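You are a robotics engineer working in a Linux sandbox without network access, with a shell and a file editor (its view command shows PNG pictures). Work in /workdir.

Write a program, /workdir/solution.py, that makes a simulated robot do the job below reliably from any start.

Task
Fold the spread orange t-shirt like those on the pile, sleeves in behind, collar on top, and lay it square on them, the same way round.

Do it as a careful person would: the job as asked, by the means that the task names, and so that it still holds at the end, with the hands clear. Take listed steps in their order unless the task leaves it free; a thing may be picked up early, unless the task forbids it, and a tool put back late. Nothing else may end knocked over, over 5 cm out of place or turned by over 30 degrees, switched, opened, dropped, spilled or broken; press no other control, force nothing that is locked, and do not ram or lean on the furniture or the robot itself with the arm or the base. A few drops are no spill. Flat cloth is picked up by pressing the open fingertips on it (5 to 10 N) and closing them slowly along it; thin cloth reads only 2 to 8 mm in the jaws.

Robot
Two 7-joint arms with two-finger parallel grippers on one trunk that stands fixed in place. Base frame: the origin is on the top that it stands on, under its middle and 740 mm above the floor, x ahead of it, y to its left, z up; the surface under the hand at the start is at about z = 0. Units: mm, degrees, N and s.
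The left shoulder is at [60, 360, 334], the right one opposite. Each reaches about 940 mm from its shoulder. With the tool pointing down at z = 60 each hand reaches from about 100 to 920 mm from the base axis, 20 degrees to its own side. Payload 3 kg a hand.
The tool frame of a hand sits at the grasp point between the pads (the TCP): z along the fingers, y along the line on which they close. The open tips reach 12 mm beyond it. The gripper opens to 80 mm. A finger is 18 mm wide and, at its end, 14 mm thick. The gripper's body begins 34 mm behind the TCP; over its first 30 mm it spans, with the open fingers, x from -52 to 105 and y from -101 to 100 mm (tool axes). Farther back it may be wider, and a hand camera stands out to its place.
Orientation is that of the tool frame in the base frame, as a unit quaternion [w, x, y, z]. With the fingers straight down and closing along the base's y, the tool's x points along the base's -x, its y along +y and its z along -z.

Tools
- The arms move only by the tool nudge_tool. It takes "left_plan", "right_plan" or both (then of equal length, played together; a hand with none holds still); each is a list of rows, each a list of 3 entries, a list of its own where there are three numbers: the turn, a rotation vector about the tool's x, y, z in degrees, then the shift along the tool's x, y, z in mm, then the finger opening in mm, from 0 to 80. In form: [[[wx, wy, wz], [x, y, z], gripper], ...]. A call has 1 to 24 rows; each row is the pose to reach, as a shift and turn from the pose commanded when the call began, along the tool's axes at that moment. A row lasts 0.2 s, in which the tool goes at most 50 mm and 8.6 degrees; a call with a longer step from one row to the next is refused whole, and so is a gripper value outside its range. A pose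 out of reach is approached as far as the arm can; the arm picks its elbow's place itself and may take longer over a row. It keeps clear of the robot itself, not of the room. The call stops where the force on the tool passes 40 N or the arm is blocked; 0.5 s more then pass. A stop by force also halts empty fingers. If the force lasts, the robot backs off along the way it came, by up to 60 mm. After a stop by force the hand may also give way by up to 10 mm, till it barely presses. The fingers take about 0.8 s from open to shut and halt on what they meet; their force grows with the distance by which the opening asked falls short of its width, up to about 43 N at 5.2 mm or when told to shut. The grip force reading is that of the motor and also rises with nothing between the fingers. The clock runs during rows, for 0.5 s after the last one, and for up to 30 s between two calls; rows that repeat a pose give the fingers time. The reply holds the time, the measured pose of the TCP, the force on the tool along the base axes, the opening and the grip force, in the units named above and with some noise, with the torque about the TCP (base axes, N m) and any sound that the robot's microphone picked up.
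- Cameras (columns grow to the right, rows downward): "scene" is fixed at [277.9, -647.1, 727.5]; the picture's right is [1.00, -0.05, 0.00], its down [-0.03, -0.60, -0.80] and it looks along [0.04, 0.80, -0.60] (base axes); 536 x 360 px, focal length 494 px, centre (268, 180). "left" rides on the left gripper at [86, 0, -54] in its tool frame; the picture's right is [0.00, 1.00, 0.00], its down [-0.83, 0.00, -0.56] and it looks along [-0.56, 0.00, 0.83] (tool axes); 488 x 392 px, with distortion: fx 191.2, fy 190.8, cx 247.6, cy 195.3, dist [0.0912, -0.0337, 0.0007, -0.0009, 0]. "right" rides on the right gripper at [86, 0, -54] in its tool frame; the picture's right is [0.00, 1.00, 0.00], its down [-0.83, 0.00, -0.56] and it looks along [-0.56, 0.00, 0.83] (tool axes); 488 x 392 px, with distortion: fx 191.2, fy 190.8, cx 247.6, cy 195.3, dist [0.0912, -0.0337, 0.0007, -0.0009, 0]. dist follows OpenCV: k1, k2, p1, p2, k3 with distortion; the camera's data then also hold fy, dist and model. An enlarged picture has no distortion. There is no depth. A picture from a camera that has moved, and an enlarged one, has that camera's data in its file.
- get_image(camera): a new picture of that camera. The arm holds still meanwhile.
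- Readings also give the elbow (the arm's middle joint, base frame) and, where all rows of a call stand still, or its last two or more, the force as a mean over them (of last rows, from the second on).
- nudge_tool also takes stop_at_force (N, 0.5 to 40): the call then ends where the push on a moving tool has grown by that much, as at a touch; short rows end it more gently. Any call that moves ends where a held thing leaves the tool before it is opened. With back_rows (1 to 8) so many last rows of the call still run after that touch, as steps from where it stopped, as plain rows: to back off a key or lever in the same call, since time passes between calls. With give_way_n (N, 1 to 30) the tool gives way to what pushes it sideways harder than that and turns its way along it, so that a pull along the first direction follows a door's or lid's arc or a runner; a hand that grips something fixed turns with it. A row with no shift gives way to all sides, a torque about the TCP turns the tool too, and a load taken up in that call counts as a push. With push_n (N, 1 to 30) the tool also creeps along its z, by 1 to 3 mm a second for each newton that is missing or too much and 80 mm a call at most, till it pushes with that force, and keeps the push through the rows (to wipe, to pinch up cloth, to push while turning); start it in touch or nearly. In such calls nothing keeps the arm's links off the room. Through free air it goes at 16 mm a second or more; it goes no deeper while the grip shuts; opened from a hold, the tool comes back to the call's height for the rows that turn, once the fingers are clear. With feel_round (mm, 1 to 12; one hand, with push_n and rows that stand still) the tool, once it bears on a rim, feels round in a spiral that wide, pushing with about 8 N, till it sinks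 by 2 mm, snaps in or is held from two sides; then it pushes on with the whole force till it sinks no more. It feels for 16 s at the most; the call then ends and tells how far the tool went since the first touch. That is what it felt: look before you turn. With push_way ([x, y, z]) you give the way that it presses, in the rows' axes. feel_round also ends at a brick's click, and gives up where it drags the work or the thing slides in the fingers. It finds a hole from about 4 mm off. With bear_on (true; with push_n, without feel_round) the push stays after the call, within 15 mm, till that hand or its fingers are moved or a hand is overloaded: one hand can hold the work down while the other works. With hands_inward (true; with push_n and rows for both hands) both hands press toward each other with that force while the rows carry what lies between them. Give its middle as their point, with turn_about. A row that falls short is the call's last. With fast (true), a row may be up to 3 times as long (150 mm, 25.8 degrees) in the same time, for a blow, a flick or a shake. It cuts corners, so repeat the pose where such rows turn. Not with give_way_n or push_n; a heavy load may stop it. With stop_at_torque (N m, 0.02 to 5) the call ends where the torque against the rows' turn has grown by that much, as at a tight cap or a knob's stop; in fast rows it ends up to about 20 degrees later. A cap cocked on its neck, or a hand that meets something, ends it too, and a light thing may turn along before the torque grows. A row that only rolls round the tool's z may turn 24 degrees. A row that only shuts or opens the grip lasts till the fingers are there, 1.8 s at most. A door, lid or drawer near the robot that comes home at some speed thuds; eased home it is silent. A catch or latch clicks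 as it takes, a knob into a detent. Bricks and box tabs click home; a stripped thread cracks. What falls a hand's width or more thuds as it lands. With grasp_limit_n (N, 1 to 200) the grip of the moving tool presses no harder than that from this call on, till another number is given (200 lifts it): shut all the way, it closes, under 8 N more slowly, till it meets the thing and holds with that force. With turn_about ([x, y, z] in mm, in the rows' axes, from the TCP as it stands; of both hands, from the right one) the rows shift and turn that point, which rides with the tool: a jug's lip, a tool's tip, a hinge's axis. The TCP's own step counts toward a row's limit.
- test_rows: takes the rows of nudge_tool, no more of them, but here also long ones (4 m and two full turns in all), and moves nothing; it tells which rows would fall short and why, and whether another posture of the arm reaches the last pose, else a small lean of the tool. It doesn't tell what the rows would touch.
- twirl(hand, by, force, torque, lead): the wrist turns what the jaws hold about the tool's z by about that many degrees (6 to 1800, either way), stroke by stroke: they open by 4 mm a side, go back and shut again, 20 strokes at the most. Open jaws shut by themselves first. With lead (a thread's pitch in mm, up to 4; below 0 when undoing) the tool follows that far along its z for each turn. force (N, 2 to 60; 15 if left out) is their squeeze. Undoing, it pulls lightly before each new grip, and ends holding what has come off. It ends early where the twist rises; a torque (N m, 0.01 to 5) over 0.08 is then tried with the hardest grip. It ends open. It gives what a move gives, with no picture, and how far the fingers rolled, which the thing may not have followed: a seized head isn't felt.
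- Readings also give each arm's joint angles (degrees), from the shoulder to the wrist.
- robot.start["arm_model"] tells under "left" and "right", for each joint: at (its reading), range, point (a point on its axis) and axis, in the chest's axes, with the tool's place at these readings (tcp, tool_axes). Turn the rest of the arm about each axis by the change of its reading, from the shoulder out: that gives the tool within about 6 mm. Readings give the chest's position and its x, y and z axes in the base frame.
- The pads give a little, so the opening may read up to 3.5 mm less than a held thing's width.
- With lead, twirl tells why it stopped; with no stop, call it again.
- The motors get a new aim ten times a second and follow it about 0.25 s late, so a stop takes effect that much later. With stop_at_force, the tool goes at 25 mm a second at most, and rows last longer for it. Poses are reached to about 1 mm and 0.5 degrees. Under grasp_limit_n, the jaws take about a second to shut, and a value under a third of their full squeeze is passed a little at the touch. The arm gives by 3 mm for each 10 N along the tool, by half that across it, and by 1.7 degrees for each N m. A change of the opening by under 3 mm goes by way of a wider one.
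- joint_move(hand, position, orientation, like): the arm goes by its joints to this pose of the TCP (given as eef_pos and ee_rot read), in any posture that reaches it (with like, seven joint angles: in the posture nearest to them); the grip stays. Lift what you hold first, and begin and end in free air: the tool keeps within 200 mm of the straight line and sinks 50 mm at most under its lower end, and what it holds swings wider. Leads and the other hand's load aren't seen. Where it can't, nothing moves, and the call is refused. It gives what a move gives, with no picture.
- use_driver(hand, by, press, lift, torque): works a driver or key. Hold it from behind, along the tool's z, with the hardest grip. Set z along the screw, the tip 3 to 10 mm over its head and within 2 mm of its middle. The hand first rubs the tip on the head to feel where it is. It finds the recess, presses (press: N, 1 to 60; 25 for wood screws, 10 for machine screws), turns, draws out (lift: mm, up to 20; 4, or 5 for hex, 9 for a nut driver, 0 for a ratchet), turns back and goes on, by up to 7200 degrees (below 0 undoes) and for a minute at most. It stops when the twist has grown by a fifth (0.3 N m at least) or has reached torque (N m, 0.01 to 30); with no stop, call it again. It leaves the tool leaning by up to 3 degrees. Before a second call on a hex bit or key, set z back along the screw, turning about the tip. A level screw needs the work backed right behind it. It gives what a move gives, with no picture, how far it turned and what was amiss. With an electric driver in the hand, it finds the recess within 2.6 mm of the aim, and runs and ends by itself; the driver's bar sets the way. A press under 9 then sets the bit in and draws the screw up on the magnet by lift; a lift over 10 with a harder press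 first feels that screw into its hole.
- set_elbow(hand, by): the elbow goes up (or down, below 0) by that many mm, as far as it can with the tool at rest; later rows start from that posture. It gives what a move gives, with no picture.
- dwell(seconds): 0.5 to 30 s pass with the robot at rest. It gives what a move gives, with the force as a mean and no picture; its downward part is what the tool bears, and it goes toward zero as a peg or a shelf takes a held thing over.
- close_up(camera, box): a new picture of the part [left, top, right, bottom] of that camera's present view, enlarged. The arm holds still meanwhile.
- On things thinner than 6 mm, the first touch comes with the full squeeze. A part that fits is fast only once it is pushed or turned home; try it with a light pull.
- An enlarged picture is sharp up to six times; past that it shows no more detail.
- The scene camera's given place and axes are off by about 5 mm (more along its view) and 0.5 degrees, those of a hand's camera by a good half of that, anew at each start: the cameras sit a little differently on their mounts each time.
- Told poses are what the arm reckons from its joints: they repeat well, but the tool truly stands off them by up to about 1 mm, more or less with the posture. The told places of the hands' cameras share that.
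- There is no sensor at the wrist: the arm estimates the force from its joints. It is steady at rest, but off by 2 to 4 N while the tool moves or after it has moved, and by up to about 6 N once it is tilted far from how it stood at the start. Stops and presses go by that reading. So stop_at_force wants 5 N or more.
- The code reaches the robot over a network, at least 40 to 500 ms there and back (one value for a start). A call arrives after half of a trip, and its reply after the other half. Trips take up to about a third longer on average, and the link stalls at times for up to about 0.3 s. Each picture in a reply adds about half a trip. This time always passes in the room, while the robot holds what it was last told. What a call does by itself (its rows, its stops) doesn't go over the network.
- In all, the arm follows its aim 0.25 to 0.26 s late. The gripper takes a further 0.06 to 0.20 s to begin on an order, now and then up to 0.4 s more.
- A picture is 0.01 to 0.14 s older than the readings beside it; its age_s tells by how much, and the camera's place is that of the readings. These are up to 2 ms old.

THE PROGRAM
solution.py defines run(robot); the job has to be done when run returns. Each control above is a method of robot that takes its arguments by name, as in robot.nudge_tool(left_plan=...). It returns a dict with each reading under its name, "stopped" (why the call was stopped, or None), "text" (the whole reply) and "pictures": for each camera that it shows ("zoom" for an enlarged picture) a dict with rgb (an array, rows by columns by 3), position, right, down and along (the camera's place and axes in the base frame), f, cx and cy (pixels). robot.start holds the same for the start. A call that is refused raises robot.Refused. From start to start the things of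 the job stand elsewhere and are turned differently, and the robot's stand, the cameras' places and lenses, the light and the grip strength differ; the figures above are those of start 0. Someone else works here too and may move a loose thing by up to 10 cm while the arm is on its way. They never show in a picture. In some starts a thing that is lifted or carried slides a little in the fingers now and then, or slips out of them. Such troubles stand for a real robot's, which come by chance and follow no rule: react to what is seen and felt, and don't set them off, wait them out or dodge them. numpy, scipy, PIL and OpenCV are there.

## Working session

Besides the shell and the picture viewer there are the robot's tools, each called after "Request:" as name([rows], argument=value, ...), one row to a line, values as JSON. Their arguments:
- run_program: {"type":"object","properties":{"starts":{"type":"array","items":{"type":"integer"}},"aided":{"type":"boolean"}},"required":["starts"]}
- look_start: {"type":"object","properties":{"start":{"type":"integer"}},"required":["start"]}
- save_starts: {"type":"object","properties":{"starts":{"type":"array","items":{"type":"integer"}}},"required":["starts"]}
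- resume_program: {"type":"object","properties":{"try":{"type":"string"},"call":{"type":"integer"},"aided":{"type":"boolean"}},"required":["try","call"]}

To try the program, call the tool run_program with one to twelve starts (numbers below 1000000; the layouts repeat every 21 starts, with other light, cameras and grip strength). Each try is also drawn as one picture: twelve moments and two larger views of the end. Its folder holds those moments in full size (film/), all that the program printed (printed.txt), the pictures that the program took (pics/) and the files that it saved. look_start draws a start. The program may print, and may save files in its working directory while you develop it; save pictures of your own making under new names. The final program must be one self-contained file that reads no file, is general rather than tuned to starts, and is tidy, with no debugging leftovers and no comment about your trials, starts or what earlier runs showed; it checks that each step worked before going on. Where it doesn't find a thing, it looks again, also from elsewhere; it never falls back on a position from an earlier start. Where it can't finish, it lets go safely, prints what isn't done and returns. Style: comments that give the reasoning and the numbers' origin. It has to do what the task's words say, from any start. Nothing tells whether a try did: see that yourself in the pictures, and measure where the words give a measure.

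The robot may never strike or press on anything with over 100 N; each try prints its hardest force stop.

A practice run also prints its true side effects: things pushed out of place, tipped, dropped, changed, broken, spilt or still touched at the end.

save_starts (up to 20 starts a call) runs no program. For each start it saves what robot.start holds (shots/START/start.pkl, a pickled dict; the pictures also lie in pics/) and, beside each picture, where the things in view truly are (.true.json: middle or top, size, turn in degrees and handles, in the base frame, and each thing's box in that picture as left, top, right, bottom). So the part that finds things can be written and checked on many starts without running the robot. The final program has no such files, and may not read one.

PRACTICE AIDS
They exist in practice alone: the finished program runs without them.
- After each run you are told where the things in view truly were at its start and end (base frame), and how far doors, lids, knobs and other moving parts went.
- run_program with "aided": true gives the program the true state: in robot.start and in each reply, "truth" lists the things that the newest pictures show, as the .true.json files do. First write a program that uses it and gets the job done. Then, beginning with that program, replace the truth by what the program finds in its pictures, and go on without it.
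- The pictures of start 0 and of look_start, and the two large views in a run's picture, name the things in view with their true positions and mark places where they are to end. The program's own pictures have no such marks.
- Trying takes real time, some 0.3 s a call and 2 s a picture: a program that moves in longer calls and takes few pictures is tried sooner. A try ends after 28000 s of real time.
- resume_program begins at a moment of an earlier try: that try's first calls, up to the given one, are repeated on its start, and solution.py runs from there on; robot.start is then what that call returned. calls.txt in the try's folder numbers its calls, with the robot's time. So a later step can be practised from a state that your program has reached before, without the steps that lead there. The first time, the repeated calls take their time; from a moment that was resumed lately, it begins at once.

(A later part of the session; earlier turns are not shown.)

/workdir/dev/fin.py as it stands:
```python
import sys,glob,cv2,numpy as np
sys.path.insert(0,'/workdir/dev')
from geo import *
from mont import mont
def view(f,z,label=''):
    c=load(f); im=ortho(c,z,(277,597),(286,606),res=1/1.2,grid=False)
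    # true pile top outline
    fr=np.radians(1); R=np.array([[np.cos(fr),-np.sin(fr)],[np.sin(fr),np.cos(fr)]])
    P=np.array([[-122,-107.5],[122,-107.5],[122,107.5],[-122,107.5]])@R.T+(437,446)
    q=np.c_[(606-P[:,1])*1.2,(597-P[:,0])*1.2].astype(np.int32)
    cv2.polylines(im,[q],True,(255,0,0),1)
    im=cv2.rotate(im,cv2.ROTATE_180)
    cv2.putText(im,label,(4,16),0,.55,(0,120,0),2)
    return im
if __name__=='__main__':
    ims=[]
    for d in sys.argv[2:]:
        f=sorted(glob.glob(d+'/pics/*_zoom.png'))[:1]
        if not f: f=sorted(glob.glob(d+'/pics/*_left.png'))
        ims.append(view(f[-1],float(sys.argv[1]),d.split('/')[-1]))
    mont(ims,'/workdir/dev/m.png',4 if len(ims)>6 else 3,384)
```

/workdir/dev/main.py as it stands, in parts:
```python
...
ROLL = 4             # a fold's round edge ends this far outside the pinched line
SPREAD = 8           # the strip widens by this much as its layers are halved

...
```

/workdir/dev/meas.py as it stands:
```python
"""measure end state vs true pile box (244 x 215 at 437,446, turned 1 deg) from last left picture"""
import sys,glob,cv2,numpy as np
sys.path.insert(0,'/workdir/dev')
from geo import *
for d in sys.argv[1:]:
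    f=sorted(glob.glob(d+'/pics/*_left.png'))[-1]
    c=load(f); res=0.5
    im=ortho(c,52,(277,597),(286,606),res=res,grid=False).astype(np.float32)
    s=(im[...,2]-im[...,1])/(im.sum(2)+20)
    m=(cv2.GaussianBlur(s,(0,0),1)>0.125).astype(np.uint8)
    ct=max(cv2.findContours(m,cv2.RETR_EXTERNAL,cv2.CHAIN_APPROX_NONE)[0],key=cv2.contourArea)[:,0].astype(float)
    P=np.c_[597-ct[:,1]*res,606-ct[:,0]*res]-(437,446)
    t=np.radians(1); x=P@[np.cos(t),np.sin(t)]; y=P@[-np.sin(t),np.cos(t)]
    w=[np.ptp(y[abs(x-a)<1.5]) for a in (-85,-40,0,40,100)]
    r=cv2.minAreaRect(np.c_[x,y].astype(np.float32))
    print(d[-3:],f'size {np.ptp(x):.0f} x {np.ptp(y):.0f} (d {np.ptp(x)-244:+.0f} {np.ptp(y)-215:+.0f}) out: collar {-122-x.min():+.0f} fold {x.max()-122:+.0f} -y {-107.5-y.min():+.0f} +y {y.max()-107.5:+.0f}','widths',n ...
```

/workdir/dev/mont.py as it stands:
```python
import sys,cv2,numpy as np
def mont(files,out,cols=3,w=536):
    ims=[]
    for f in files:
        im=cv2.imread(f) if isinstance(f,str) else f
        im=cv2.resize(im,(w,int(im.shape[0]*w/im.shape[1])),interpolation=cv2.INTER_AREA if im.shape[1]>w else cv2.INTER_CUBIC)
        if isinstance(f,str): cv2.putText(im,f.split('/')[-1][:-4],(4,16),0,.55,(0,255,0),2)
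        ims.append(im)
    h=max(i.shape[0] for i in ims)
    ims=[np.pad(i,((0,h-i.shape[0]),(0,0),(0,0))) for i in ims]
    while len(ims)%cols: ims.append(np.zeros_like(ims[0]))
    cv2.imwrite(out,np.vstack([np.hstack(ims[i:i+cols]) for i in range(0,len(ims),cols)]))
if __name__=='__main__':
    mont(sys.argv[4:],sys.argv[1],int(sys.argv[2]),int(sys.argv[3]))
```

Request:
run_program(starts=[2000,2001,2002,2003,2004,2005,2006,2007,2008,2009,2010,2011], aided=false)

```text
start 2000: the program ran to its end; ended at 165 s after 88 calls; force stops 0; side effects: none; picture: runs/045_start2000/film.png
truly, at the start (base frame, mm): spread orange t-shirt middle [366.0, -11.0, 2.0], its own corners (two of the hem, then the upper outer ends) [[80.0, 128.0, 2.0], [139.0, -232.0, 3.0], [535.0, -261.0, 3.0], [447.0, 281.0, 3.0]], the middle of its top edge [587.0, 25.0, 2.0], 100% lying open
truly, at the end (base frame, mm): spread orange t-shirt middle [447.0, 446.0, 53.0], its own corners (two of the hem, then the upper outer ends) [[321.0, 407.0, 51.0], [320.0, 479.0, 50.0], [408.0, 445.0, 48.0], [410.0, 484.0, 58.0]], the middle of its top edge [330.0, 450.0, 55.0], 28% lying open; folded orange t-shirt middle [437.0, 446.0, 31.0], turned 91.0 degrees; folded orange t-shirt middle [440.0, 442.0, 10.0], turned 89.0 degrees
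The shirt lies folded on the pile.

start 2001: the program ran to its end; ended at 214 s after 99 calls; force stops 0; side effects: none; picture: runs/045_start2001/film.png
truly, at the start (base frame, mm): spread orange t-shirt middle [311.0, -55.0, 2.0], its own corners (two of the hem, then the upper outer ends) [[57.0, 135.0, 2.0], [46.0, -229.0, 3.0], [429.0, -334.0, 3.0], [446.0, 215.0, 3.0]], the middle of its top edge [535.0, -62.0, 2.0], 100% lying open; folded orange t-shirt middle [437.0, 446.0, 31.0], turned 91.0 degrees; folded orange t-shirt middle [440.0, 442.0, 10.0], turned 89.0 degrees
truly, at the end (base frame, mm): spread orange t-shirt middle [447.0, 446.0, 53.0], its own corners (two of the hem, then the upper outer ends) [[316.0, 379.0, 51.0], [321.0, 486.0, 51.0], [390.0, 464.0, 55.0], [407.0, 483.0, 58.0]], the middle of its top edge [332.0, 440.0, 54.0], 28% lying open; folded orange t-shirt middle [437.0, 446.0, 31.0], turned 91.0 degrees; folded orange t-shirt middle [440.0, 442.0, 10.0], turned 89.0 degrees
The shirt lies folded on the pile.

start 2002: the program ran to its end; ended at 182 s after 102 calls; force stops 0; side effects: none; picture: runs/045_start2002/film.png
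truly, at the start (base frame, mm): spread orange t-shirt middle [366.0, -12.0, 2.0], its own corners (two of the hem, then the upper outer ends) [[98.0, 158.0, 2.0], [115.0, -206.0, 3.0], [506.0, -280.0, 3.0], [480.0, 268.0, 3.0]], the middle of its top edge [590.0, -1.0, 2.0], 100% lying open; folded orange t-shirt middle [437.0, 446.0, 31.0], turned 91.0 degrees; folded orange t-shirt middle [440.0, 442.0, 10.0], turned 89.0 degrees
truly, at the end (base frame, mm): spread orange t-shirt middle [451.0, 448.0, 52.0], its own corners (two of the hem, then the upper outer ends) [[321.0, 394.0, 57.0], [315.0, 517.0, 50.0], [412.0, 415.0, 48.0], [414.0, 465.0, 50.0]], the middle of its top edge [341.0, 460.0, 48.0], 29% lying open
The shirt lies folded on the pile.

start 2003: the program ran to its end; ended at 163 s after 88 calls; force stops 0; side effects: none; picture: runs/045_start2003/film.png
truly, at the start (base frame, mm): spread orange t-shirt middle [307.0, -22.0, 2.0], its own corners (two of the hem, then the upper outer ends) [[49.0, 162.0, 2.0], [46.0, -203.0, 3.0], [432.0, -297.0, 3.0], [436.0, 251.0, 3.0]], the middle of its top edge [531.0, -24.0, 2.0], 100% lying open; folded orange t-shirt middle [437.0, 446.0, 31.0], turned 91.0 degrees; folded orange t-shirt middle [440.0, 442.0, 10.0], turned 89.0 degrees
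truly, at the end (base frame, mm): spread orange t-shirt middle [448.0, 448.0, 53.0], its own corners (two of the hem, then the upper outer ends) [[319.0, 402.0, 55.0], [320.0, 500.0, 50.0], [401.0, 463.0, 55.0], [412.0, 488.0, 56.0]], the middle of its top edge [329.0, 451.0, 56.0], 27% lying open; folded orange t-shirt middle [437.0, 446.0, 31.0], turned 91.0 degrees; folded orange t-shirt middle [440.0, 442.0, 10.0], turned 89.0 degrees
The shirt lies folded on the pile.

start 2004: the program ran to its end; ended at 232 s after 102 calls; force stops 0; side effects: none; picture: runs/045_start2004/film.png
truly, at the start (base frame, mm): spread orange t-shirt middle [302.0, -63.0, 2.0], its own corners (two of the hem, then the upper outer ends) [[60.0, 143.0, 2.0], [27.0, -220.0, 3.0], [403.0, -348.0, 3.0], [454.0, 199.0, 3.0]], the middle of its top edge [525.0, -84.0, 2.0], 100% lying open; folded orange t-shirt middle [437.0, 446.0, 31.0], turned 91.0 degrees; folded orange t-shirt middle [440.0, 442.0, 10.0], turned 89.0 degrees
truly, at the end (base frame, mm): spread orange t-shirt middle [444.0, 448.0, 53.0], its own corners (two of the hem, then the upper outer ends) [[310.0, 389.0, 50.0], [316.0, 490.0, 52.0], [402.0, 450.0, 46.0], [410.0, 492.0, 56.0]], the middle of its top edge [328.0, 447.0, 54.0], 28% lying open; folded orange t-shirt middle [437.0, 446.0, 31.0], turned 91.0 degrees; folded orange t-shirt middle [440.0, 442.0, 10.0], turned 89.0 degrees
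The shirt lies folded on the pile.

start 2005: the program ran to its end; ended at 177 s after 102 calls; force stops 0; side effects: none; picture: runs/045_start2005/film.png
truly, at the start (base frame, mm): spread orange t-shirt middle [343.0, -13.0, 2.0], its own corners (two of the hem, then the upper outer ends) [[75.0, 157.0, 2.0], [93.0, -207.0, 3.0], [483.0, -280.0, 3.0], [456.0, 268.0, 3.0]], the middle of its top edge [567.0, -2.0, 2.0], 100% lying open; folded orange t-shirt middle [437.0, 446.0, 31.0], turned 91.0 degrees; folded orange t-shirt middle [440.0, 442.0, 10.0], turned 89.0 degrees
truly, at the end (base frame, mm): spread orange t-shirt middle [448.0, 447.0, 52.0], its own corners (two of the hem, then the upper outer ends) [[320.0, 398.0, 56.0], [320.0, 488.0, 51.0], [409.0, 421.0, 47.0], [412.0, 491.0, 55.0]], the middle of its top edge [330.0, 445.0, 56.0], 28% lying open
The shirt lies folded on the pile.

start 2006: the program ran to its end; ended at 190 s after 101 calls; force stops 0; side effects: none; picture: runs/045_start2006/film.png
truly, at the start (base frame, mm): spread orange t-shirt middle [295.0, -31.0, 2.0], its own corners (two of the hem, then the upper outer ends) [[40.0, 157.0, 2.0], [31.0, -207.0, 3.0], [415.0, -309.0, 3.0], [428.0, 240.0, 3.0]], the middle of its top edge [519.0, -37.0, 2.0], 100% lying open; folded orange t-shirt middle [437.0, 446.0, 31.0], turned 91.0 degrees; folded orange t-shirt middle [440.0, 442.0, 10.0], turned 89.0 degrees
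truly, at the end (base frame, mm): spread orange t-shirt middle [449.0, 445.0, 53.0], its own corners (two of the hem, then the upper outer ends) [[318.0, 405.0, 53.0], [318.0, 497.0, 53.0], [413.0, 426.0, 47.0], [412.0, 483.0, 53.0]], the middle of its top edge [334.0, 434.0, 56.0], 28% lying open; folded orange t-shirt middle [437.0, 446.0, 31.0], turned 91.0 degrees; folded orange t-shirt middle [440.0, 443.0, 10.0], turned 89.0 degrees
The shirt lies folded on the pile.

start 2007: the program ran to its end; ended at 195 s after 101 calls; force stops 0; side effects: none; picture: runs/045_start2007/film.png
truly, at the start (base frame, mm): spread orange t-shirt middle [354.0, 7.0, 2.0], its own corners (two of the hem, then the upper outer ends) [[77.0, 162.0, 2.0], [114.0, -201.0, 3.0], [508.0, -253.0, 3.0], [452.0, 293.0, 3.0]], the middle of its top edge [577.0, 30.0, 2.0], 100% lying open; folded orange t-shirt middle [437.0, 446.0, 31.0], turned 91.0 degrees; folded orange t-shirt middle [440.0, 442.0, 10.0], turned 89.0 degrees
truly, at the end (base frame, mm): spread orange t-shirt middle [445.0, 452.0, 53.0], its own corners (two of the hem, then the upper outer ends) [[317.0, 377.0, 51.0], [320.0, 491.0, 54.0], [401.0, 419.0, 47.0], [406.0, 484.0, 54.0]], the middle of its top edge [332.0, 458.0, 50.0], 28% lying open; folded orange t-shirt middle [437.0, 446.0, 31.0], turned 91.0 degrees; folded orange t-shirt middle [440.0, 442.0, 10.0], turned 89.0 degrees
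The shirt lies folded on the pile.

start 2008: the program ran to its end; ended at 210 s after 104 calls; force stops 0; side effects: none; picture: runs/045_start2008/film.png
truly, at the start (base frame, mm): spread orange t-shirt middle [327.0, 1.0, 2.0], its own corners (two of the hem, then the upper outer ends) [[39.0, 135.0, 2.0], [103.0, -224.0, 3.0], [499.0, -248.0, 3.0], [404.0, 293.0, 3.0]], the middle of its top edge [548.0, 39.0, 2.0], 100% lying open; folded orange t-shirt middle [437.0, 446.0, 31.0], turned 91.0 degrees; folded orange t-shirt middle [440.0, 442.0, 10.0], turned 89.0 degrees
truly, at the end (base frame, mm): spread orange t-shirt middle [448.0, 447.0, 52.0], its own corners (two of the hem, then the upper outer ends) [[325.0, 402.0, 51.0], [317.0, 498.0, 52.0], [417.0, 416.0, 51.0], [392.0, 467.0, 49.0]], the middle of its top edge [333.0, 451.0, 52.0], 29% lying open
The shirt lies folded on the pile.

start 2009: the program ran to its end; ended at 180 s after 94 calls; force stops 0; side effects: none; picture: runs/045_start2009/film.png
truly, at the start (base frame, mm): spread orange t-shirt middle [308.0, -31.0, 2.0], its own corners (two of the hem, then the upper outer ends) [[52.0, 156.0, 2.0], [45.0, -208.0, 3.0], [429.0, -308.0, 3.0], [440.0, 241.0, 3.0]], the middle of its top edge [532.0, -35.0, 2.0], 100% lying open; folded orange t-shirt middle [437.0, 446.0, 31.0], turned 91.0 degrees; folded orange t-shirt middle [440.0, 442.0, 10.0], turned 89.0 degrees
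truly, at the end (base frame, mm): spread orange t-shirt middle [449.0, 446.0, 53.0], its own corners (two of the hem, then the upper outer ends) [[319.0, 407.0, 58.0], [321.0, 481.0, 52.0], [407.0, 446.0, 47.0], [410.0, 484.0, 55.0]], the middle of its top edge [336.0, 442.0, 57.0], 28% lying open; folded orange t-shirt middle [437.0, 446.0, 31.0], turned 91.0 degrees
The shirt lies folded on the pile.

start 2010: the program ran to its end; ended at 193 s after 98 calls; force stops 0; side effects: none; picture: runs/045_start2010/film.png
truly, at the start (base frame, mm): spread orange t-shirt middle [304.0, -60.0, 2.0], its own corners (two of the hem, then the upper outer ends) [[38.0, 113.0, 2.0], [51.0, -251.0, 3.0], [441.0, -329.0, 3.0], [421.0, 219.0, 3.0]], the middle of its top edge [528.0, -51.0, 2.0], 100% lying open
truly, at the end (base frame, mm): spread orange t-shirt middle [446.0, 448.0, 51.0], its own corners (two of the hem, then the upper outer ends) [[319.0, 383.0, 57.0], [323.0, 487.0, 53.0], [390.0, 433.0, 47.0], [401.0, 451.0, 51.0]], the middle of its top edge [331.0, 459.0, 49.0], 30% lying open; folded orange t-shirt middle [438.0, 444.0, 31.0], turned 92.0 degrees; folded orange t-shirt middle [441.0, 440.0, 10.0], turned 89.0 degrees
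The shirt lies folded on the pile.

start 2011: the program ran to its end; ended at 190 s after 102 calls; force stops 0; side effects: none; picture: runs/045_start2011/film.png
truly, at the start (base frame, mm): spread orange t-shirt middle [375.0, -5.0, 2.0], its own corners (two of the hem, then the upper outer ends) [[94.0, 142.0, 2.0], [141.0, -219.0, 3.0], [536.0, -260.0, 3.0], [465.0, 284.0, 3.0]], the middle of its top edge [597.0, 24.0, 2.0], 100% lying open; folded orange t-shirt middle [437.0, 446.0, 31.0], turned 91.0 degrees; folded orange t-shirt middle [440.0, 442.0, 10.0], turned 89.0 degrees
truly, at the end (base frame, mm): spread orange t-shirt middle [448.0, 447.0, 54.0], its own corners (two of the hem, then the upper outer ends) [[318.0, 389.0, 55.0], [319.0, 481.0, 51.0], [403.0, 435.0, 46.0], [417.0, 467.0, 56.0]], the middle of its top edge [332.0, 442.0, 52.0], 27% lying open; folded orange t-shirt middle [437.0, 446.0, 31.0], turned 91.0 degrees; folded orange t-shirt middle [440.0, 442.0, 10.0], turned 89.0 degrees
The shirt lies folded on the pile.
```

```bash
cd /workdir; python3 dev/fin.py 52 runs/045_start*; python3 dev/meas.py runs/045_start*
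```

```text
000 size 250 x 221 (d +6 +6) out: collar -1 fold +7 -y +4 +y +2 widths [217 220 218 214 205] minrect [221. 249.] 89.0
001 size 247 x 222 (d +3 +7) out: collar +0 fold +3 -y +6 +y +1 widths [212 218 215 207 198] minrect [247. 222.] 0.0
002 size 249 x 230 (d +5 +15) out: collar -3 fold +8 -y +0 +y +15 widths [215 226 222 212 200] minrect [230. 249.] 89.0
003 size 253 x 223 (d +9 +8) out: collar +3 fold +6 -y +2 +y +6 widths [222 218 213 208 202] minrect [222. 251.] 88.0
004 size 257 x 223 (d +13 +8) out: collar +12 fold +1 -y +1 +y +7 widths [222 220 219 211 206] minrect [224. 256.] 89.0
005 size 253 x 221 (d +9 +6) out: collar +5 fold +4 -y +3 +y +3 widths [217 217 216 210 203] minrect [253. 220.] 0.7
006 size 244 x 216 (d -0 +1) out: collar -8 fold +8 -y +2 +y -0 widths [204 212 210 206 202] minrect [244. 217.] 0.5
007 size 244 x 224 (d +0 +9) out: collar +1 fold -0 -y -1 +y +10 widths [221 218 212 204 197] minrect [224. 244.] 89.9
008 size 253 x 232 (d +9 +17) out: collar -0 fold +9 -y +10 +y +7 widths [219 224 225 215 207] minrect [232. 253.] 89.7
009 size 248 x 220 (d +4 +5) out: collar -3 fold +7 -y +4 +y +2 widths [202 217 219 213 203] minrect [219. 247.] 89.0
010 size 252 x 237 (d +8 +22) out: collar +4 fold +4 -y +8 +y +14 widths [229 231 230 218 217] minrect [237. 252.] 89.8
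011 size 253 x 220 (d +9 +5) out: collar +6 fold +3 -y +1 +y +3 widths [216 216 211 203 198] minrect [252. 220.] 0.7
```

View /workdir/dev/m.png

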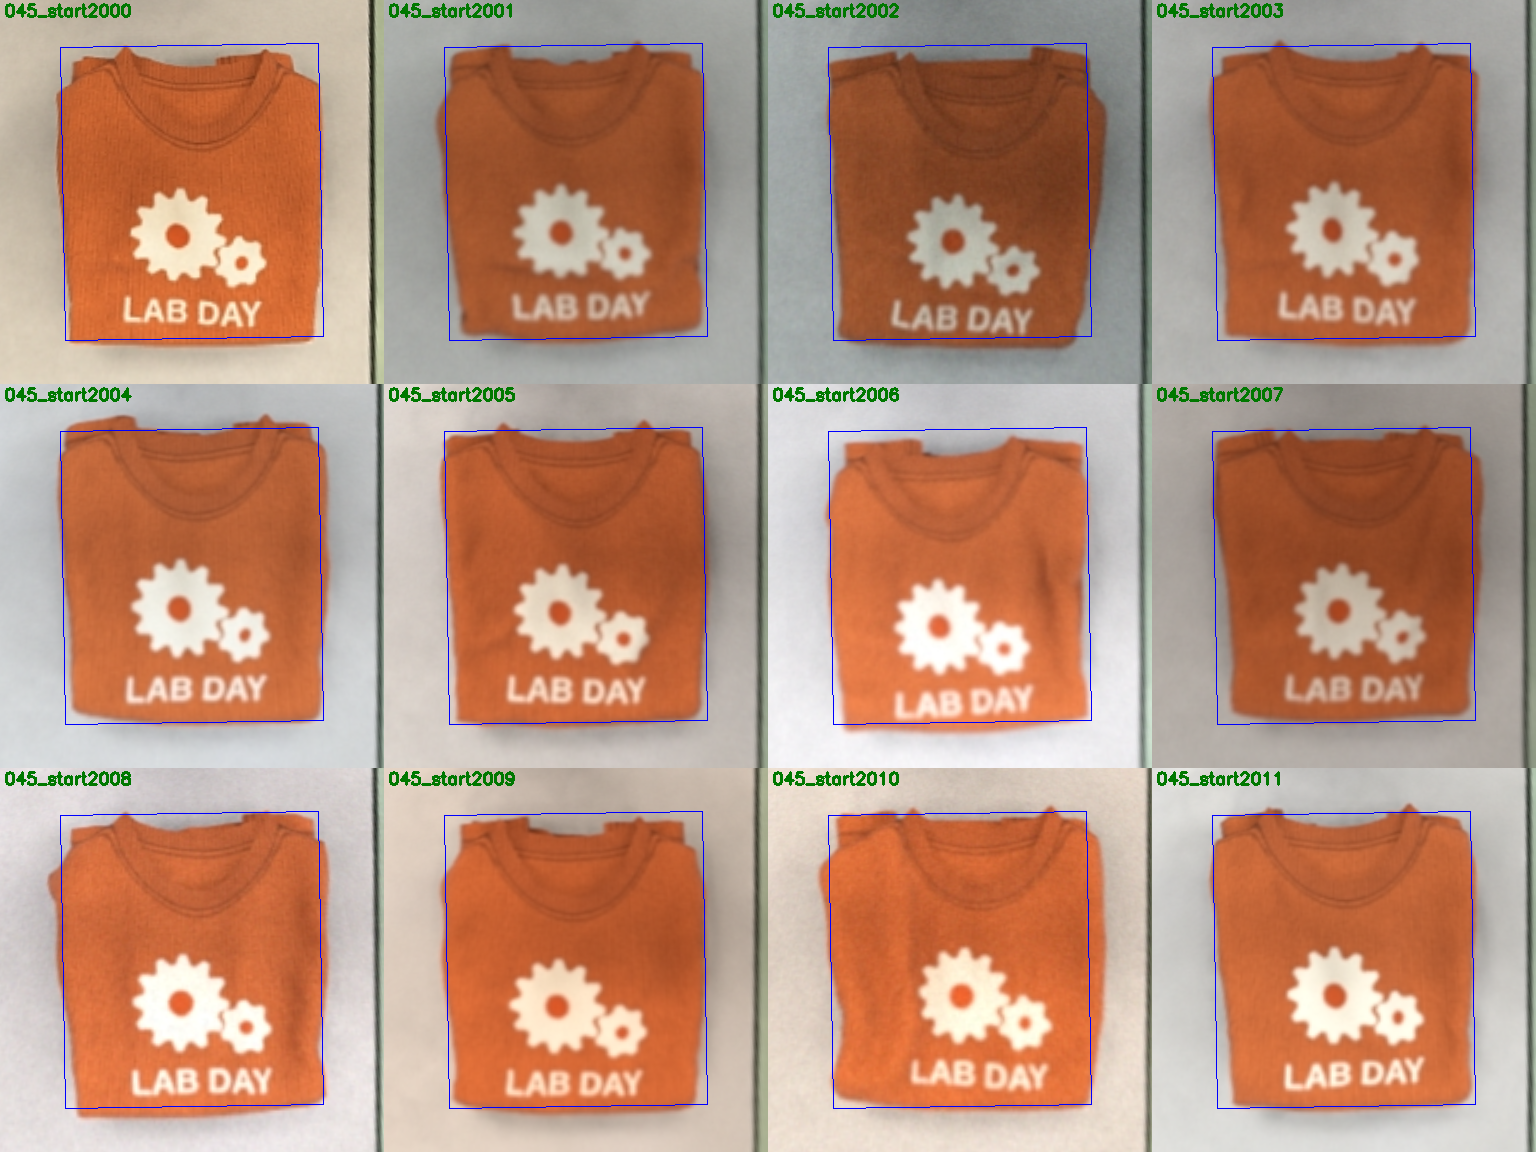

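```bash
cd /workdir && python3 dev/strips.py runs/045_start* | cut -c1-150; cp dev/m.png dev/m2.png; python3 - <<'E'
import sys,glob,cv2
sys.path.insert(0,'/workdir/dev')
from fin import view
from mont import mont
ims=[]
for s in (2002,2010,2008):
    fs=sorted(glob.glob(f'runs/045_start{s}/pics/*_left.png'))
    ims+=[view(fs[-5],31,f'{s} pile'),view(fs[-2],52,'before pat'),view(fs[-1],52,'after pat')]
mont(ims,'/workdir/dev/m.png',3,384)
E
```

```text
2000 half: hem [ 129. -168.] yaw 0.6 w [275. 278. 279.] logo 102 | strip w [202. 200. 195. 196.] yaw 1.4 len 487 | strip w [206. 203. 200. 202.] yaw -
2001 half: hem [ 134. -163.] yaw 0.0 w [275. 276. 277.] logo 100 | strip w [209. 201. 198. 197.] yaw -0.4 len 495 | strip w [208. 201. 197. 198.] yaw 
2002 half: hem [ 132. -164.] yaw 0.5 w [277. 278. 276.] logo 98 | strip w [199. 199. 196. 200.] yaw 1.2 len 493 | strip w [203. 200. 195. 203.] yaw -9
2003 half: hem [ 136. -168.] yaw 0.8 w [273. 278. 277.] logo 100 | strip w [199. 202. 201. 201.] yaw 1.0 len 494 | strip w [201. 201. 201. 204.] yaw -
2004 half: hem [ 132. -167.] yaw 0.0 w [274. 276. 278.] logo 101 | strip w [201. 203. 197. 198.] yaw 1.0 len 492 | strip w [203. 201. 196. 199.] yaw -
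2005 half: hem [ 135. -163.] yaw -0.3 w [276. 280. 281.] logo 103 | strip w [204. 206. 202. 200.] yaw 0.0 len 496 | strip w [208. 207. 204. 201.] yaw 
2006 half: hem [ 123. -168.] yaw 1.1 w [273. 273. 273.] logo 98 | strip w [198. 198. 194. 194.] yaw 1.0 len 486 | strip w [198. 196. 195. 197.] yaw -8
2007 half: hem [ 131. -164.] yaw 0.0 w [274. 275. 275.] logo 99 | strip w [198. 199. 196. 196.] yaw 0.7 len 495 | strip w [210. 200. 196. 198.] yaw -9
2008 half: hem [ 123. -163.] yaw -0.3 w [276. 272. 275.] logo 98 | strip w [203. 198. 199. 198.] yaw 0.2 len 491 | strip w [200. 197. 197. 202.] yaw -
2009 half: hem [ 130. -167.] yaw 0.6 w [277. 279. 279.] logo 102 | strip w [201. 203. 200. 200.] yaw 0.7 len 491 | strip w [203. 201. 200. 203.] yaw -
2010 half: hem [ 130. -166.] yaw 0.5 w [268. 270. 272.] logo 95 | strip w [207. 207. 205. 204.] yaw 1.5 len 492 | strip w [210. 208. 206. 207.] yaw -8
2011 half: hem [ 132. -160.] yaw 0.4 w [277. 277. 277.] logo 97 | strip w [198. 198. 195. 196.] yaw 0.9 len 497 | strip w [198. 197. 196. 199.] yaw -8
```

View /workdir/dev/m.png

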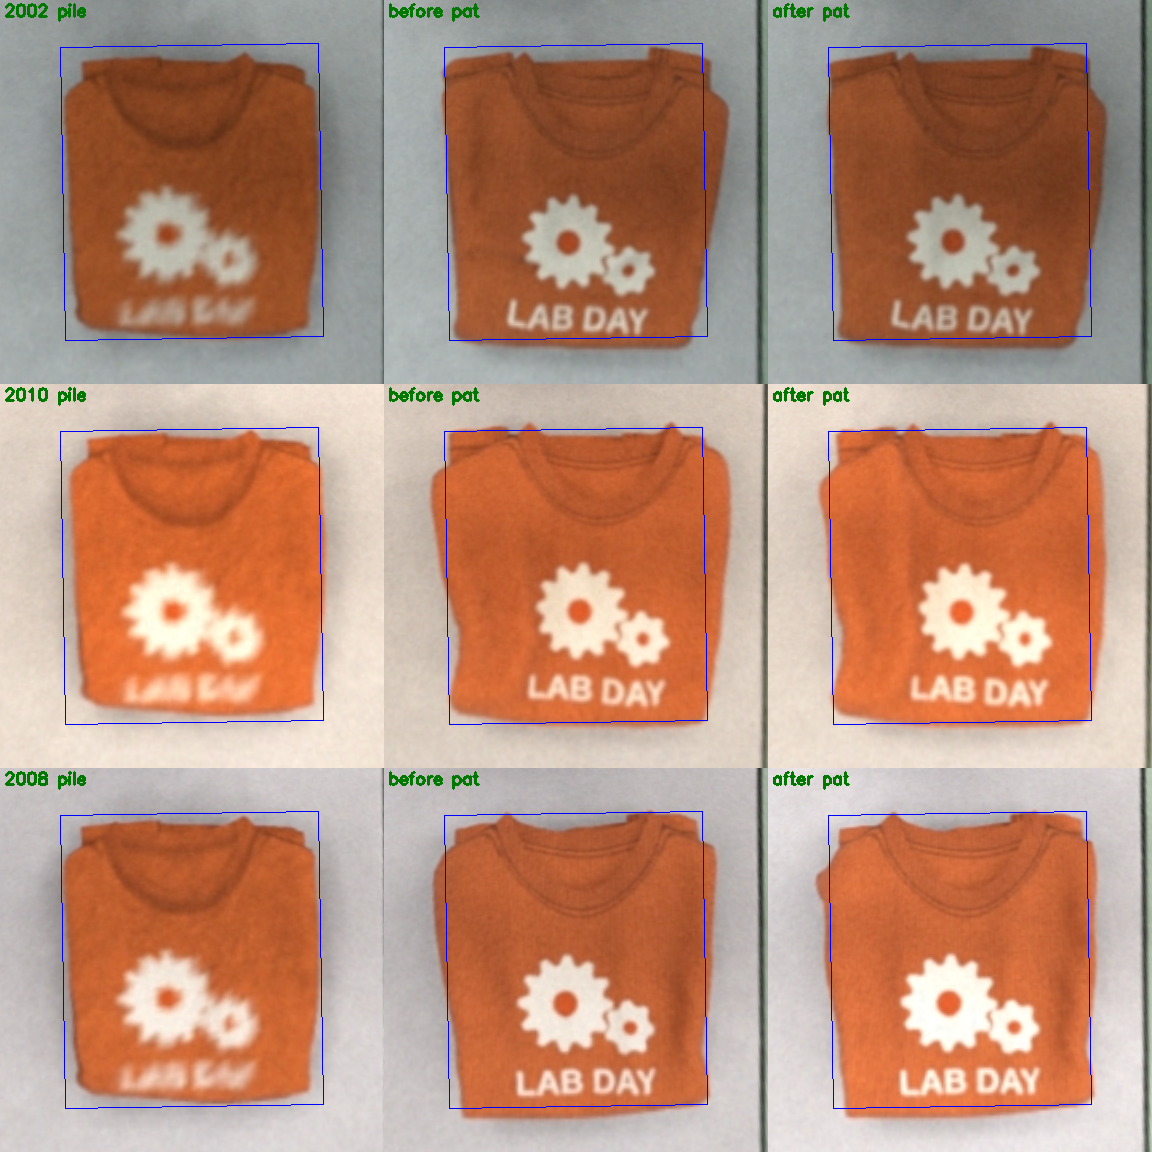

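Request:
run_program(starts=[2012,2013,2014,2015,2016,2017,2018,2019,2020], aided=false)

```text
start 2012: the program ran to its end; ended at 202 s after 99 calls; force stops 0; side effects: none; picture: runs/046_start2012/film.png
truly, at the start (base frame, mm): spread orange t-shirt middle [340.0, -64.0, 2.0], its own corners (two of the hem, then the upper outer ends) [[94.0, 137.0, 2.0], [68.0, -227.0, 3.0], [447.0, -346.0, 3.0], [486.0, 201.0, 3.0]], the middle of its top edge [563.0, -80.0, 2.0], 100% lying open; folded orange t-shirt middle [437.0, 446.0, 31.0], turned 91.0 degrees; folded orange t-shirt middle [440.0, 442.0, 10.0], turned 89.0 degrees
truly, at the end (base frame, mm): spread orange t-shirt middle [444.0, 445.0, 53.0], its own corners (two of the hem, then the upper outer ends) [[314.0, 379.0, 56.0], [323.0, 477.0, 51.0], [384.0, 456.0, 52.0], [405.0, 457.0, 58.0]], the middle of its top edge [328.0, 444.0, 52.0], 28% lying open
The shirt lies folded on the pile.

start 2013: the program ran to its end; ended at 210 s after 95 calls; force stops 0; side effects: none; picture: runs/046_start2013/film.png
truly, at the start (base frame, mm): spread orange t-shirt middle [361.0, -11.0, 2.0], its own corners (two of the hem, then the upper outer ends) [[88.0, 150.0, 2.0], [116.0, -213.0, 3.0], [509.0, -275.0, 3.0], [466.0, 272.0, 2.0]], the middle of its top edge [584.0, 6.0, 2.0], 100% lying open; folded orange t-shirt middle [437.0, 446.0, 31.0], turned 91.0 degrees; folded orange t-shirt middle [440.0, 442.0, 10.0], turned 89.0 degrees
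truly, at the end (base frame, mm): spread orange t-shirt middle [438.0, 446.0, 52.0], its own corners (two of the hem, then the upper outer ends) [[307.0, 371.0, 55.0], [313.0, 490.0, 51.0], [381.0, 460.0, 47.0], [399.0, 461.0, 53.0]], the middle of its top edge [324.0, 444.0, 55.0], 29% lying open; folded orange t-shirt middle [437.0, 446.0, 31.0], turned 91.0 degrees; folded orange t-shirt middle [440.0, 442.0, 10.0], turned 89.0 degrees
The shirt lies folded on the pile.

start 2014: the program ran to its end; ended at 172 s after 99 calls; force stops 0; side effects: none; picture: runs/046_start2014/film.png
truly, at the start (base frame, mm): spread orange t-shirt middle [320.0, -53.0, 2.0], its own corners (two of the hem, then the upper outer ends) [[87.0, 162.0, 2.0], [38.0, -200.0, 3.0], [409.0, -342.0, 2.0], [482.0, 202.0, 2.0]], the middle of its top edge [542.0, -83.0, 2.0], 100% lying open
truly, at the end (base frame, mm): spread orange t-shirt middle [446.0, 448.0, 52.0], its own corners (two of the hem, then the upper outer ends) [[319.0, 406.0, 51.0], [319.0, 492.0, 52.0], [406.0, 421.0, 52.0], [397.0, 467.0, 52.0]], the middle of its top edge [332.0, 451.0, 55.0], 28% lying open; folded orange t-shirt middle [438.0, 445.0, 31.0], turned 92.0 degrees; folded orange t-shirt middle [441.0, 441.0, 10.0], turned 89.0 degrees
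The shirt lies folded on the pile.

start 2015: the program ran to its end; ended at 179 s after 99 calls; force stops 0; side effects: none; picture: runs/046_start2015/film.png
truly, at the start (base frame, mm): spread orange t-shirt middle [309.0, -82.0, 2.0], its own corners (two of the hem, then the upper outer ends) [[78.0, 136.0, 2.0], [26.0, -225.0, 3.0], [395.0, -372.0, 2.0], [474.0, 171.0, 3.0]], the middle of its top edge [531.0, -115.0, 2.0], 100% lying open; folded orange t-shirt middle [437.0, 446.0, 31.0], turned 91.0 degrees; folded orange t-shirt middle [440.0, 442.0, 10.0], turned 89.0 degrees
truly, at the end (base frame, mm): spread orange t-shirt middle [448.0, 451.0, 52.0], its own corners (two of the hem, then the upper outer ends) [[319.0, 343.0, 41.0], [322.0, 487.0, 53.0], [396.0, 456.0, 47.0], [407.0, 463.0, 61.0]], the middle of its top edge [331.0, 462.0, 56.0], 30% lying open; folded orange t-shirt middle [442.0, 448.0, 10.0], turned 87.0 degrees
The shirt lies folded on the pile.

start 2016: the program ran to its end; ended at 229 s after 101 calls; force stops 0; side effects: none; picture: runs/046_start2016/film.png
truly, at the start (base frame, mm): spread orange t-shirt middle [355.0, -4.0, 2.0], its own corners (two of the hem, then the upper outer ends) [[80.0, 153.0, 2.0], [113.0, -210.0, 3.0], [507.0, -266.0, 3.0], [456.0, 281.0, 3.0]], the middle of its top edge [578.0, 17.0, 2.0], 100% lying open; folded orange t-shirt middle [437.0, 446.0, 31.0], turned 91.0 degrees; folded orange t-shirt middle [440.0, 442.0, 10.0], turned 89.0 degrees
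truly, at the end (base frame, mm): spread orange t-shirt middle [448.0, 445.0, 53.0], its own corners (two of the hem, then the upper outer ends) [[310.0, 369.0, 64.0], [319.0, 483.0, 51.0], [399.0, 428.0, 46.0], [422.0, 484.0, 55.0]], the middle of its top edge [334.0, 436.0, 59.0], 28% lying open; folded orange t-shirt middle [437.0, 446.0, 31.0], turned 91.0 degrees; folded orange t-shirt middle [440.0, 442.0, 10.0], turned 89.0 degrees
The shirt lies folded on the pile.

start 2017: the program ran to its end; ended at 175 s after 98 calls; force stops 0; side effects: none; picture: runs/046_start2017/film.png
truly, at the start (base frame, mm): spread orange t-shirt middle [309.0, -90.0, 2.0], its own corners (two of the hem, then the upper outer ends) [[81.0, 130.0, 2.0], [24.0, -230.0, 3.0], [391.0, -381.0, 3.0], [477.0, 161.0, 3.0]], the middle of its top edge [530.0, -125.0, 2.0], 100% lying open; folded orange t-shirt middle [437.0, 446.0, 31.0], turned 91.0 degrees; folded orange t-shirt middle [440.0, 442.0, 10.0], turned 89.0 degrees
truly, at the end (base frame, mm): spread orange t-shirt middle [445.0, 448.0, 53.0], its own corners (two of the hem, then the upper outer ends) [[319.0, 409.0, 54.0], [318.0, 493.0, 52.0], [403.0, 431.0, 46.0], [408.0, 485.0, 55.0]], the middle of its top edge [328.0, 449.0, 53.0], 27% lying open; folded orange t-shirt middle [437.0, 446.0, 31.0], turned 91.0 degrees; folded orange t-shirt middle [440.0, 442.0, 10.0], turned 89.0 degrees
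The shirt lies folded on the pile.

start 2018: the program ran to its end; ended at 192 s after 101 calls; force stops 0; side effects: none; picture: runs/046_start2018/film.png
truly, at the start (base frame, mm): spread orange t-shirt middle [322.0, -18.0, 2.0], its own corners (two of the hem, then the upper outer ends) [[46.0, 138.0, 2.0], [81.0, -225.0, 3.0], [475.0, -279.0, 3.0], [421.0, 267.0, 3.0]], the middle of its top edge [545.0, 4.0, 2.0], 100% lying open; folded orange t-shirt middle [437.0, 446.0, 31.0], turned 91.0 degrees; folded orange t-shirt middle [440.0, 442.0, 10.0], turned 89.0 degrees
truly, at the end (base frame, mm): spread orange t-shirt middle [447.0, 444.0, 52.0], its own corners (two of the hem, then the upper outer ends) [[327.0, 395.0, 51.0], [320.0, 485.0, 52.0], [404.0, 416.0, 48.0], [385.0, 453.0, 50.0]], the middle of its top edge [332.0, 444.0, 52.0], 29% lying open; folded orange t-shirt middle [437.0, 446.0, 31.0], turned 91.0 degrees; folded orange t-shirt middle [440.0, 442.0, 10.0], turned 89.0 degrees
The shirt lies folded on the pile.

start 2019: the program ran to its end; ended at 174 s after 101 calls; force stops 0; side effects: none; picture: runs/046_start2019/film.png
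truly, at the start (base frame, mm): spread orange t-shirt middle [376.0, -28.0, 2.0], its own corners (two of the hem, then the upper outer ends) [[99.0, 126.0, 2.0], [137.0, -237.0, 3.0], [531.0, -288.0, 3.0], [473.0, 258.0, 3.0]], the middle of its top edge [599.0, -5.0, 2.0], 100% lying open; folded orange t-shirt middle [437.0, 446.0, 31.0], turned 91.0 degrees; folded orange t-shirt middle [440.0, 442.0, 10.0], turned 89.0 degrees
truly, at the end (base frame, mm): spread orange t-shirt middle [448.0, 454.0, 53.0], its own corners (two of the hem, then the upper outer ends) [[326.0, 392.0, 49.0], [327.0, 505.0, 52.0], [396.0, 496.0, 52.0], [405.0, 447.0, 48.0]], the middle of its top edge [330.0, 461.0, 49.0], 28% lying open
The shirt lies folded on the pile.

start 2020: the program ran to its end; ended at 182 s after 99 calls; force stops 0; side effects: none; picture: runs/046_start2020/film.png
truly, at the start (base frame, mm): spread orange t-shirt middle [319.0, -55.0, 2.0], its own corners (two of the hem, then the upper outer ends) [[50.0, 112.0, 2.0], [70.0, -252.0, 3.0], [461.0, -322.0, 3.0], [430.0, 226.0, 3.0]], the middle of its top edge [543.0, -43.0, 2.0], 100% lying open; folded orange t-shirt middle [437.0, 446.0, 31.0], turned 91.0 degrees; folded orange t-shirt middle [440.0, 442.0, 10.0], turned 89.0 degrees
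truly, at the end (base frame, mm): spread orange t-shirt middle [450.0, 446.0, 52.0], its own corners (two of the hem, then the upper outer ends) [[319.0, 385.0, 52.0], [321.0, 492.0, 53.0], [408.0, 407.0, 48.0], [404.0, 481.0, 53.0]], the middle of its top edge [337.0, 439.0, 48.0], 29% lying open
The shirt lies folded on the pile.
```

```bash
cd /workdir; python3 dev/fin.py 52 runs/046_start*; python3 dev/meas.py runs/046_start*; grep -c Setback runs/04[56]_start*/printed.txt | grep -v ':0'
```

```text
012 size 249 x 221 (d +5 +6) out: collar +6 fold -0 -y +5 +y +1 widths [216 218 220 211 204] minrect [220. 250.] 89.0
013 size 248 x 224 (d +4 +9) out: collar +7 fold -3 -y +8 +y +2 widths [223 220 216 209 208] minrect [224. 248.] 89.9
014 size 248 x 223 (d +4 +8) out: collar +2 fold +2 -y +5 +y +3 widths [217 219 217 209 201] minrect [223. 247.] 89.5
015 size 251 x 235 (d +7 +20) out: collar -2 fold +9 -y +5 +y +15 widths [229 232 231 223 210] minrect [251. 235.] 0.0
016 size 259 x 226 (d +15 +11) out: collar +10 fold +4 -y +7 +y +4 widths [216 223 222 213 204] minrect [227. 253.] 86.4
017 size 250 x 218 (d +6 +3) out: collar +5 fold +1 -y -1 +y +4 widths [215 216 213 205 201] minrect [218. 248.] 89.0
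018 size 253 x 233 (d +9 +18) out: collar +4 fold +5 -y +10 +y +8 widths [219 230 231 219 208] minrect [251. 235.] 1.4
019 size 252 x 223 (d +8 +8) out: collar +1 fold +8 -y +0 +y +8 widths [218 217 215 211 204] minrect [223. 252.] 90.0
020 size 250 x 232 (d +6 +17) out: collar -0 fold +7 -y +8 +y +9 widths [224 228 223 216 204] minrect [231. 250.] 89.0
```

View /workdir/dev/m.png

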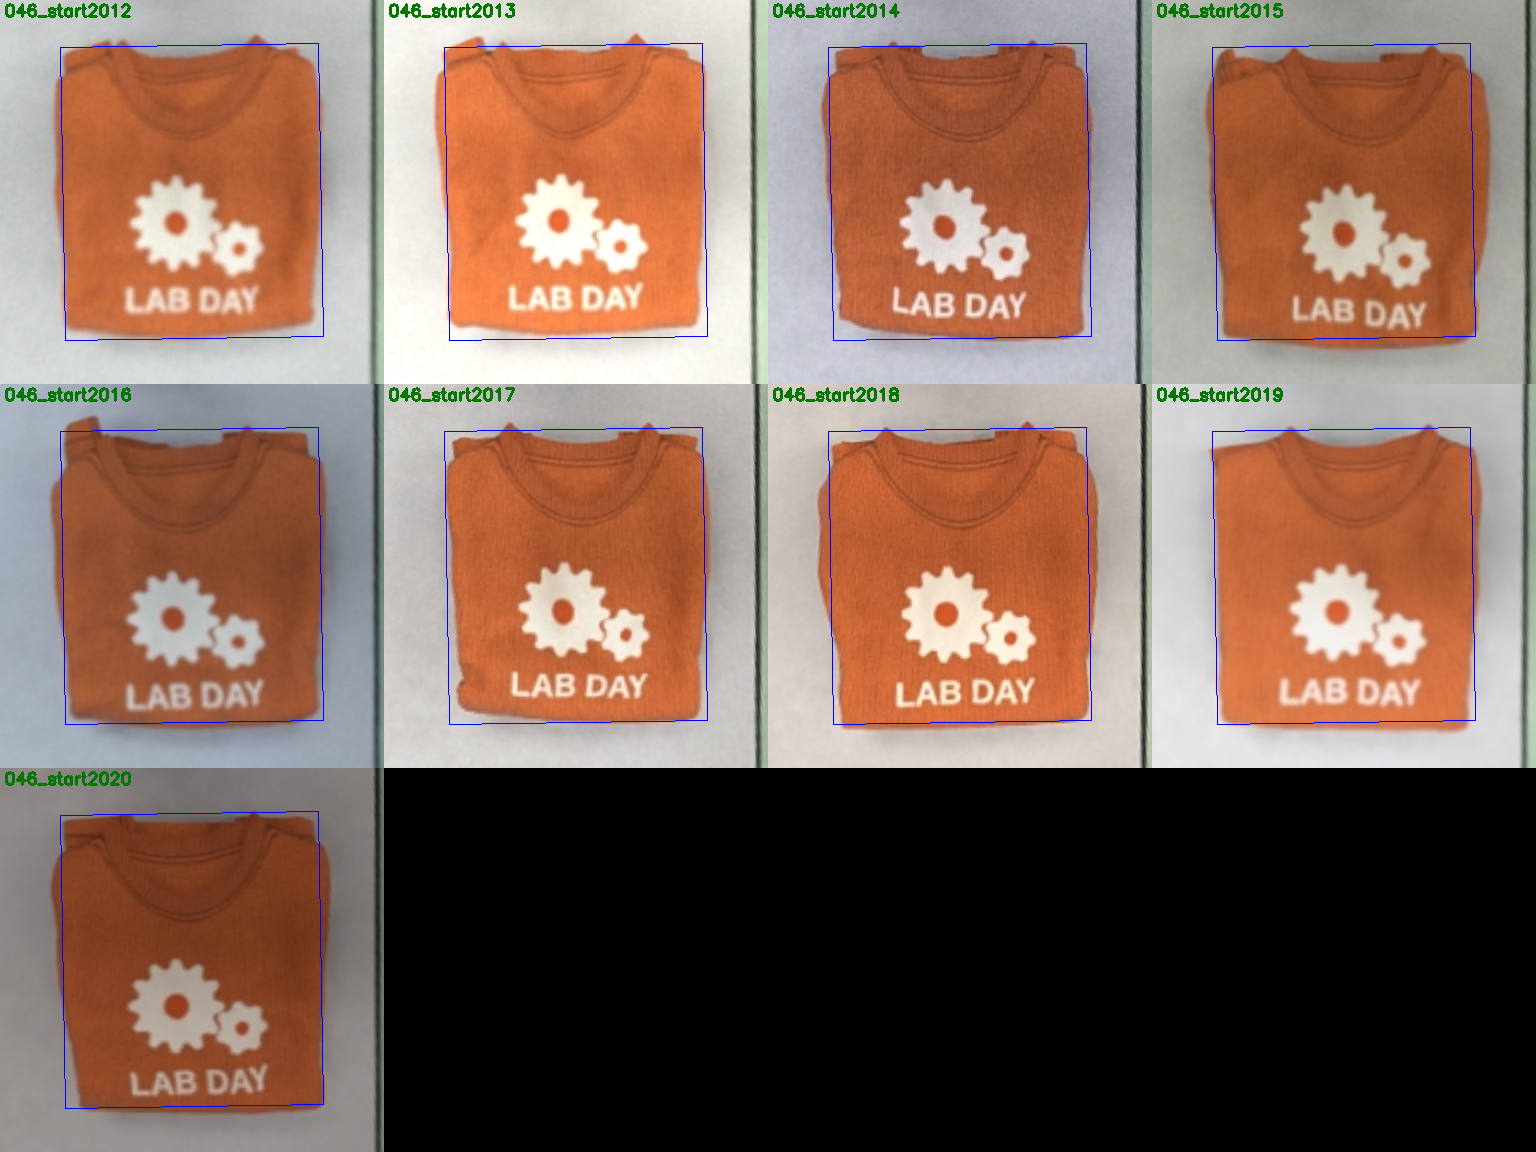

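```bash
cd /workdir && cp solution.py dev/final_v6.py && sed -i 's/^SPREAD = 8           # the strip widens by this much as its layers are halved/SPREAD = 13          # the strip widens by this much as its layers are halved and pressed/' dev/main.py && cp dev/main.py solution.py && diff dev/final_v6.py solution.py
```

```text
71c71
< SPREAD = 8           # the strip widens by this much as its layers are halved
---
> SPREAD = 13          # the strip widens by this much as its layers are halved and pressed
```

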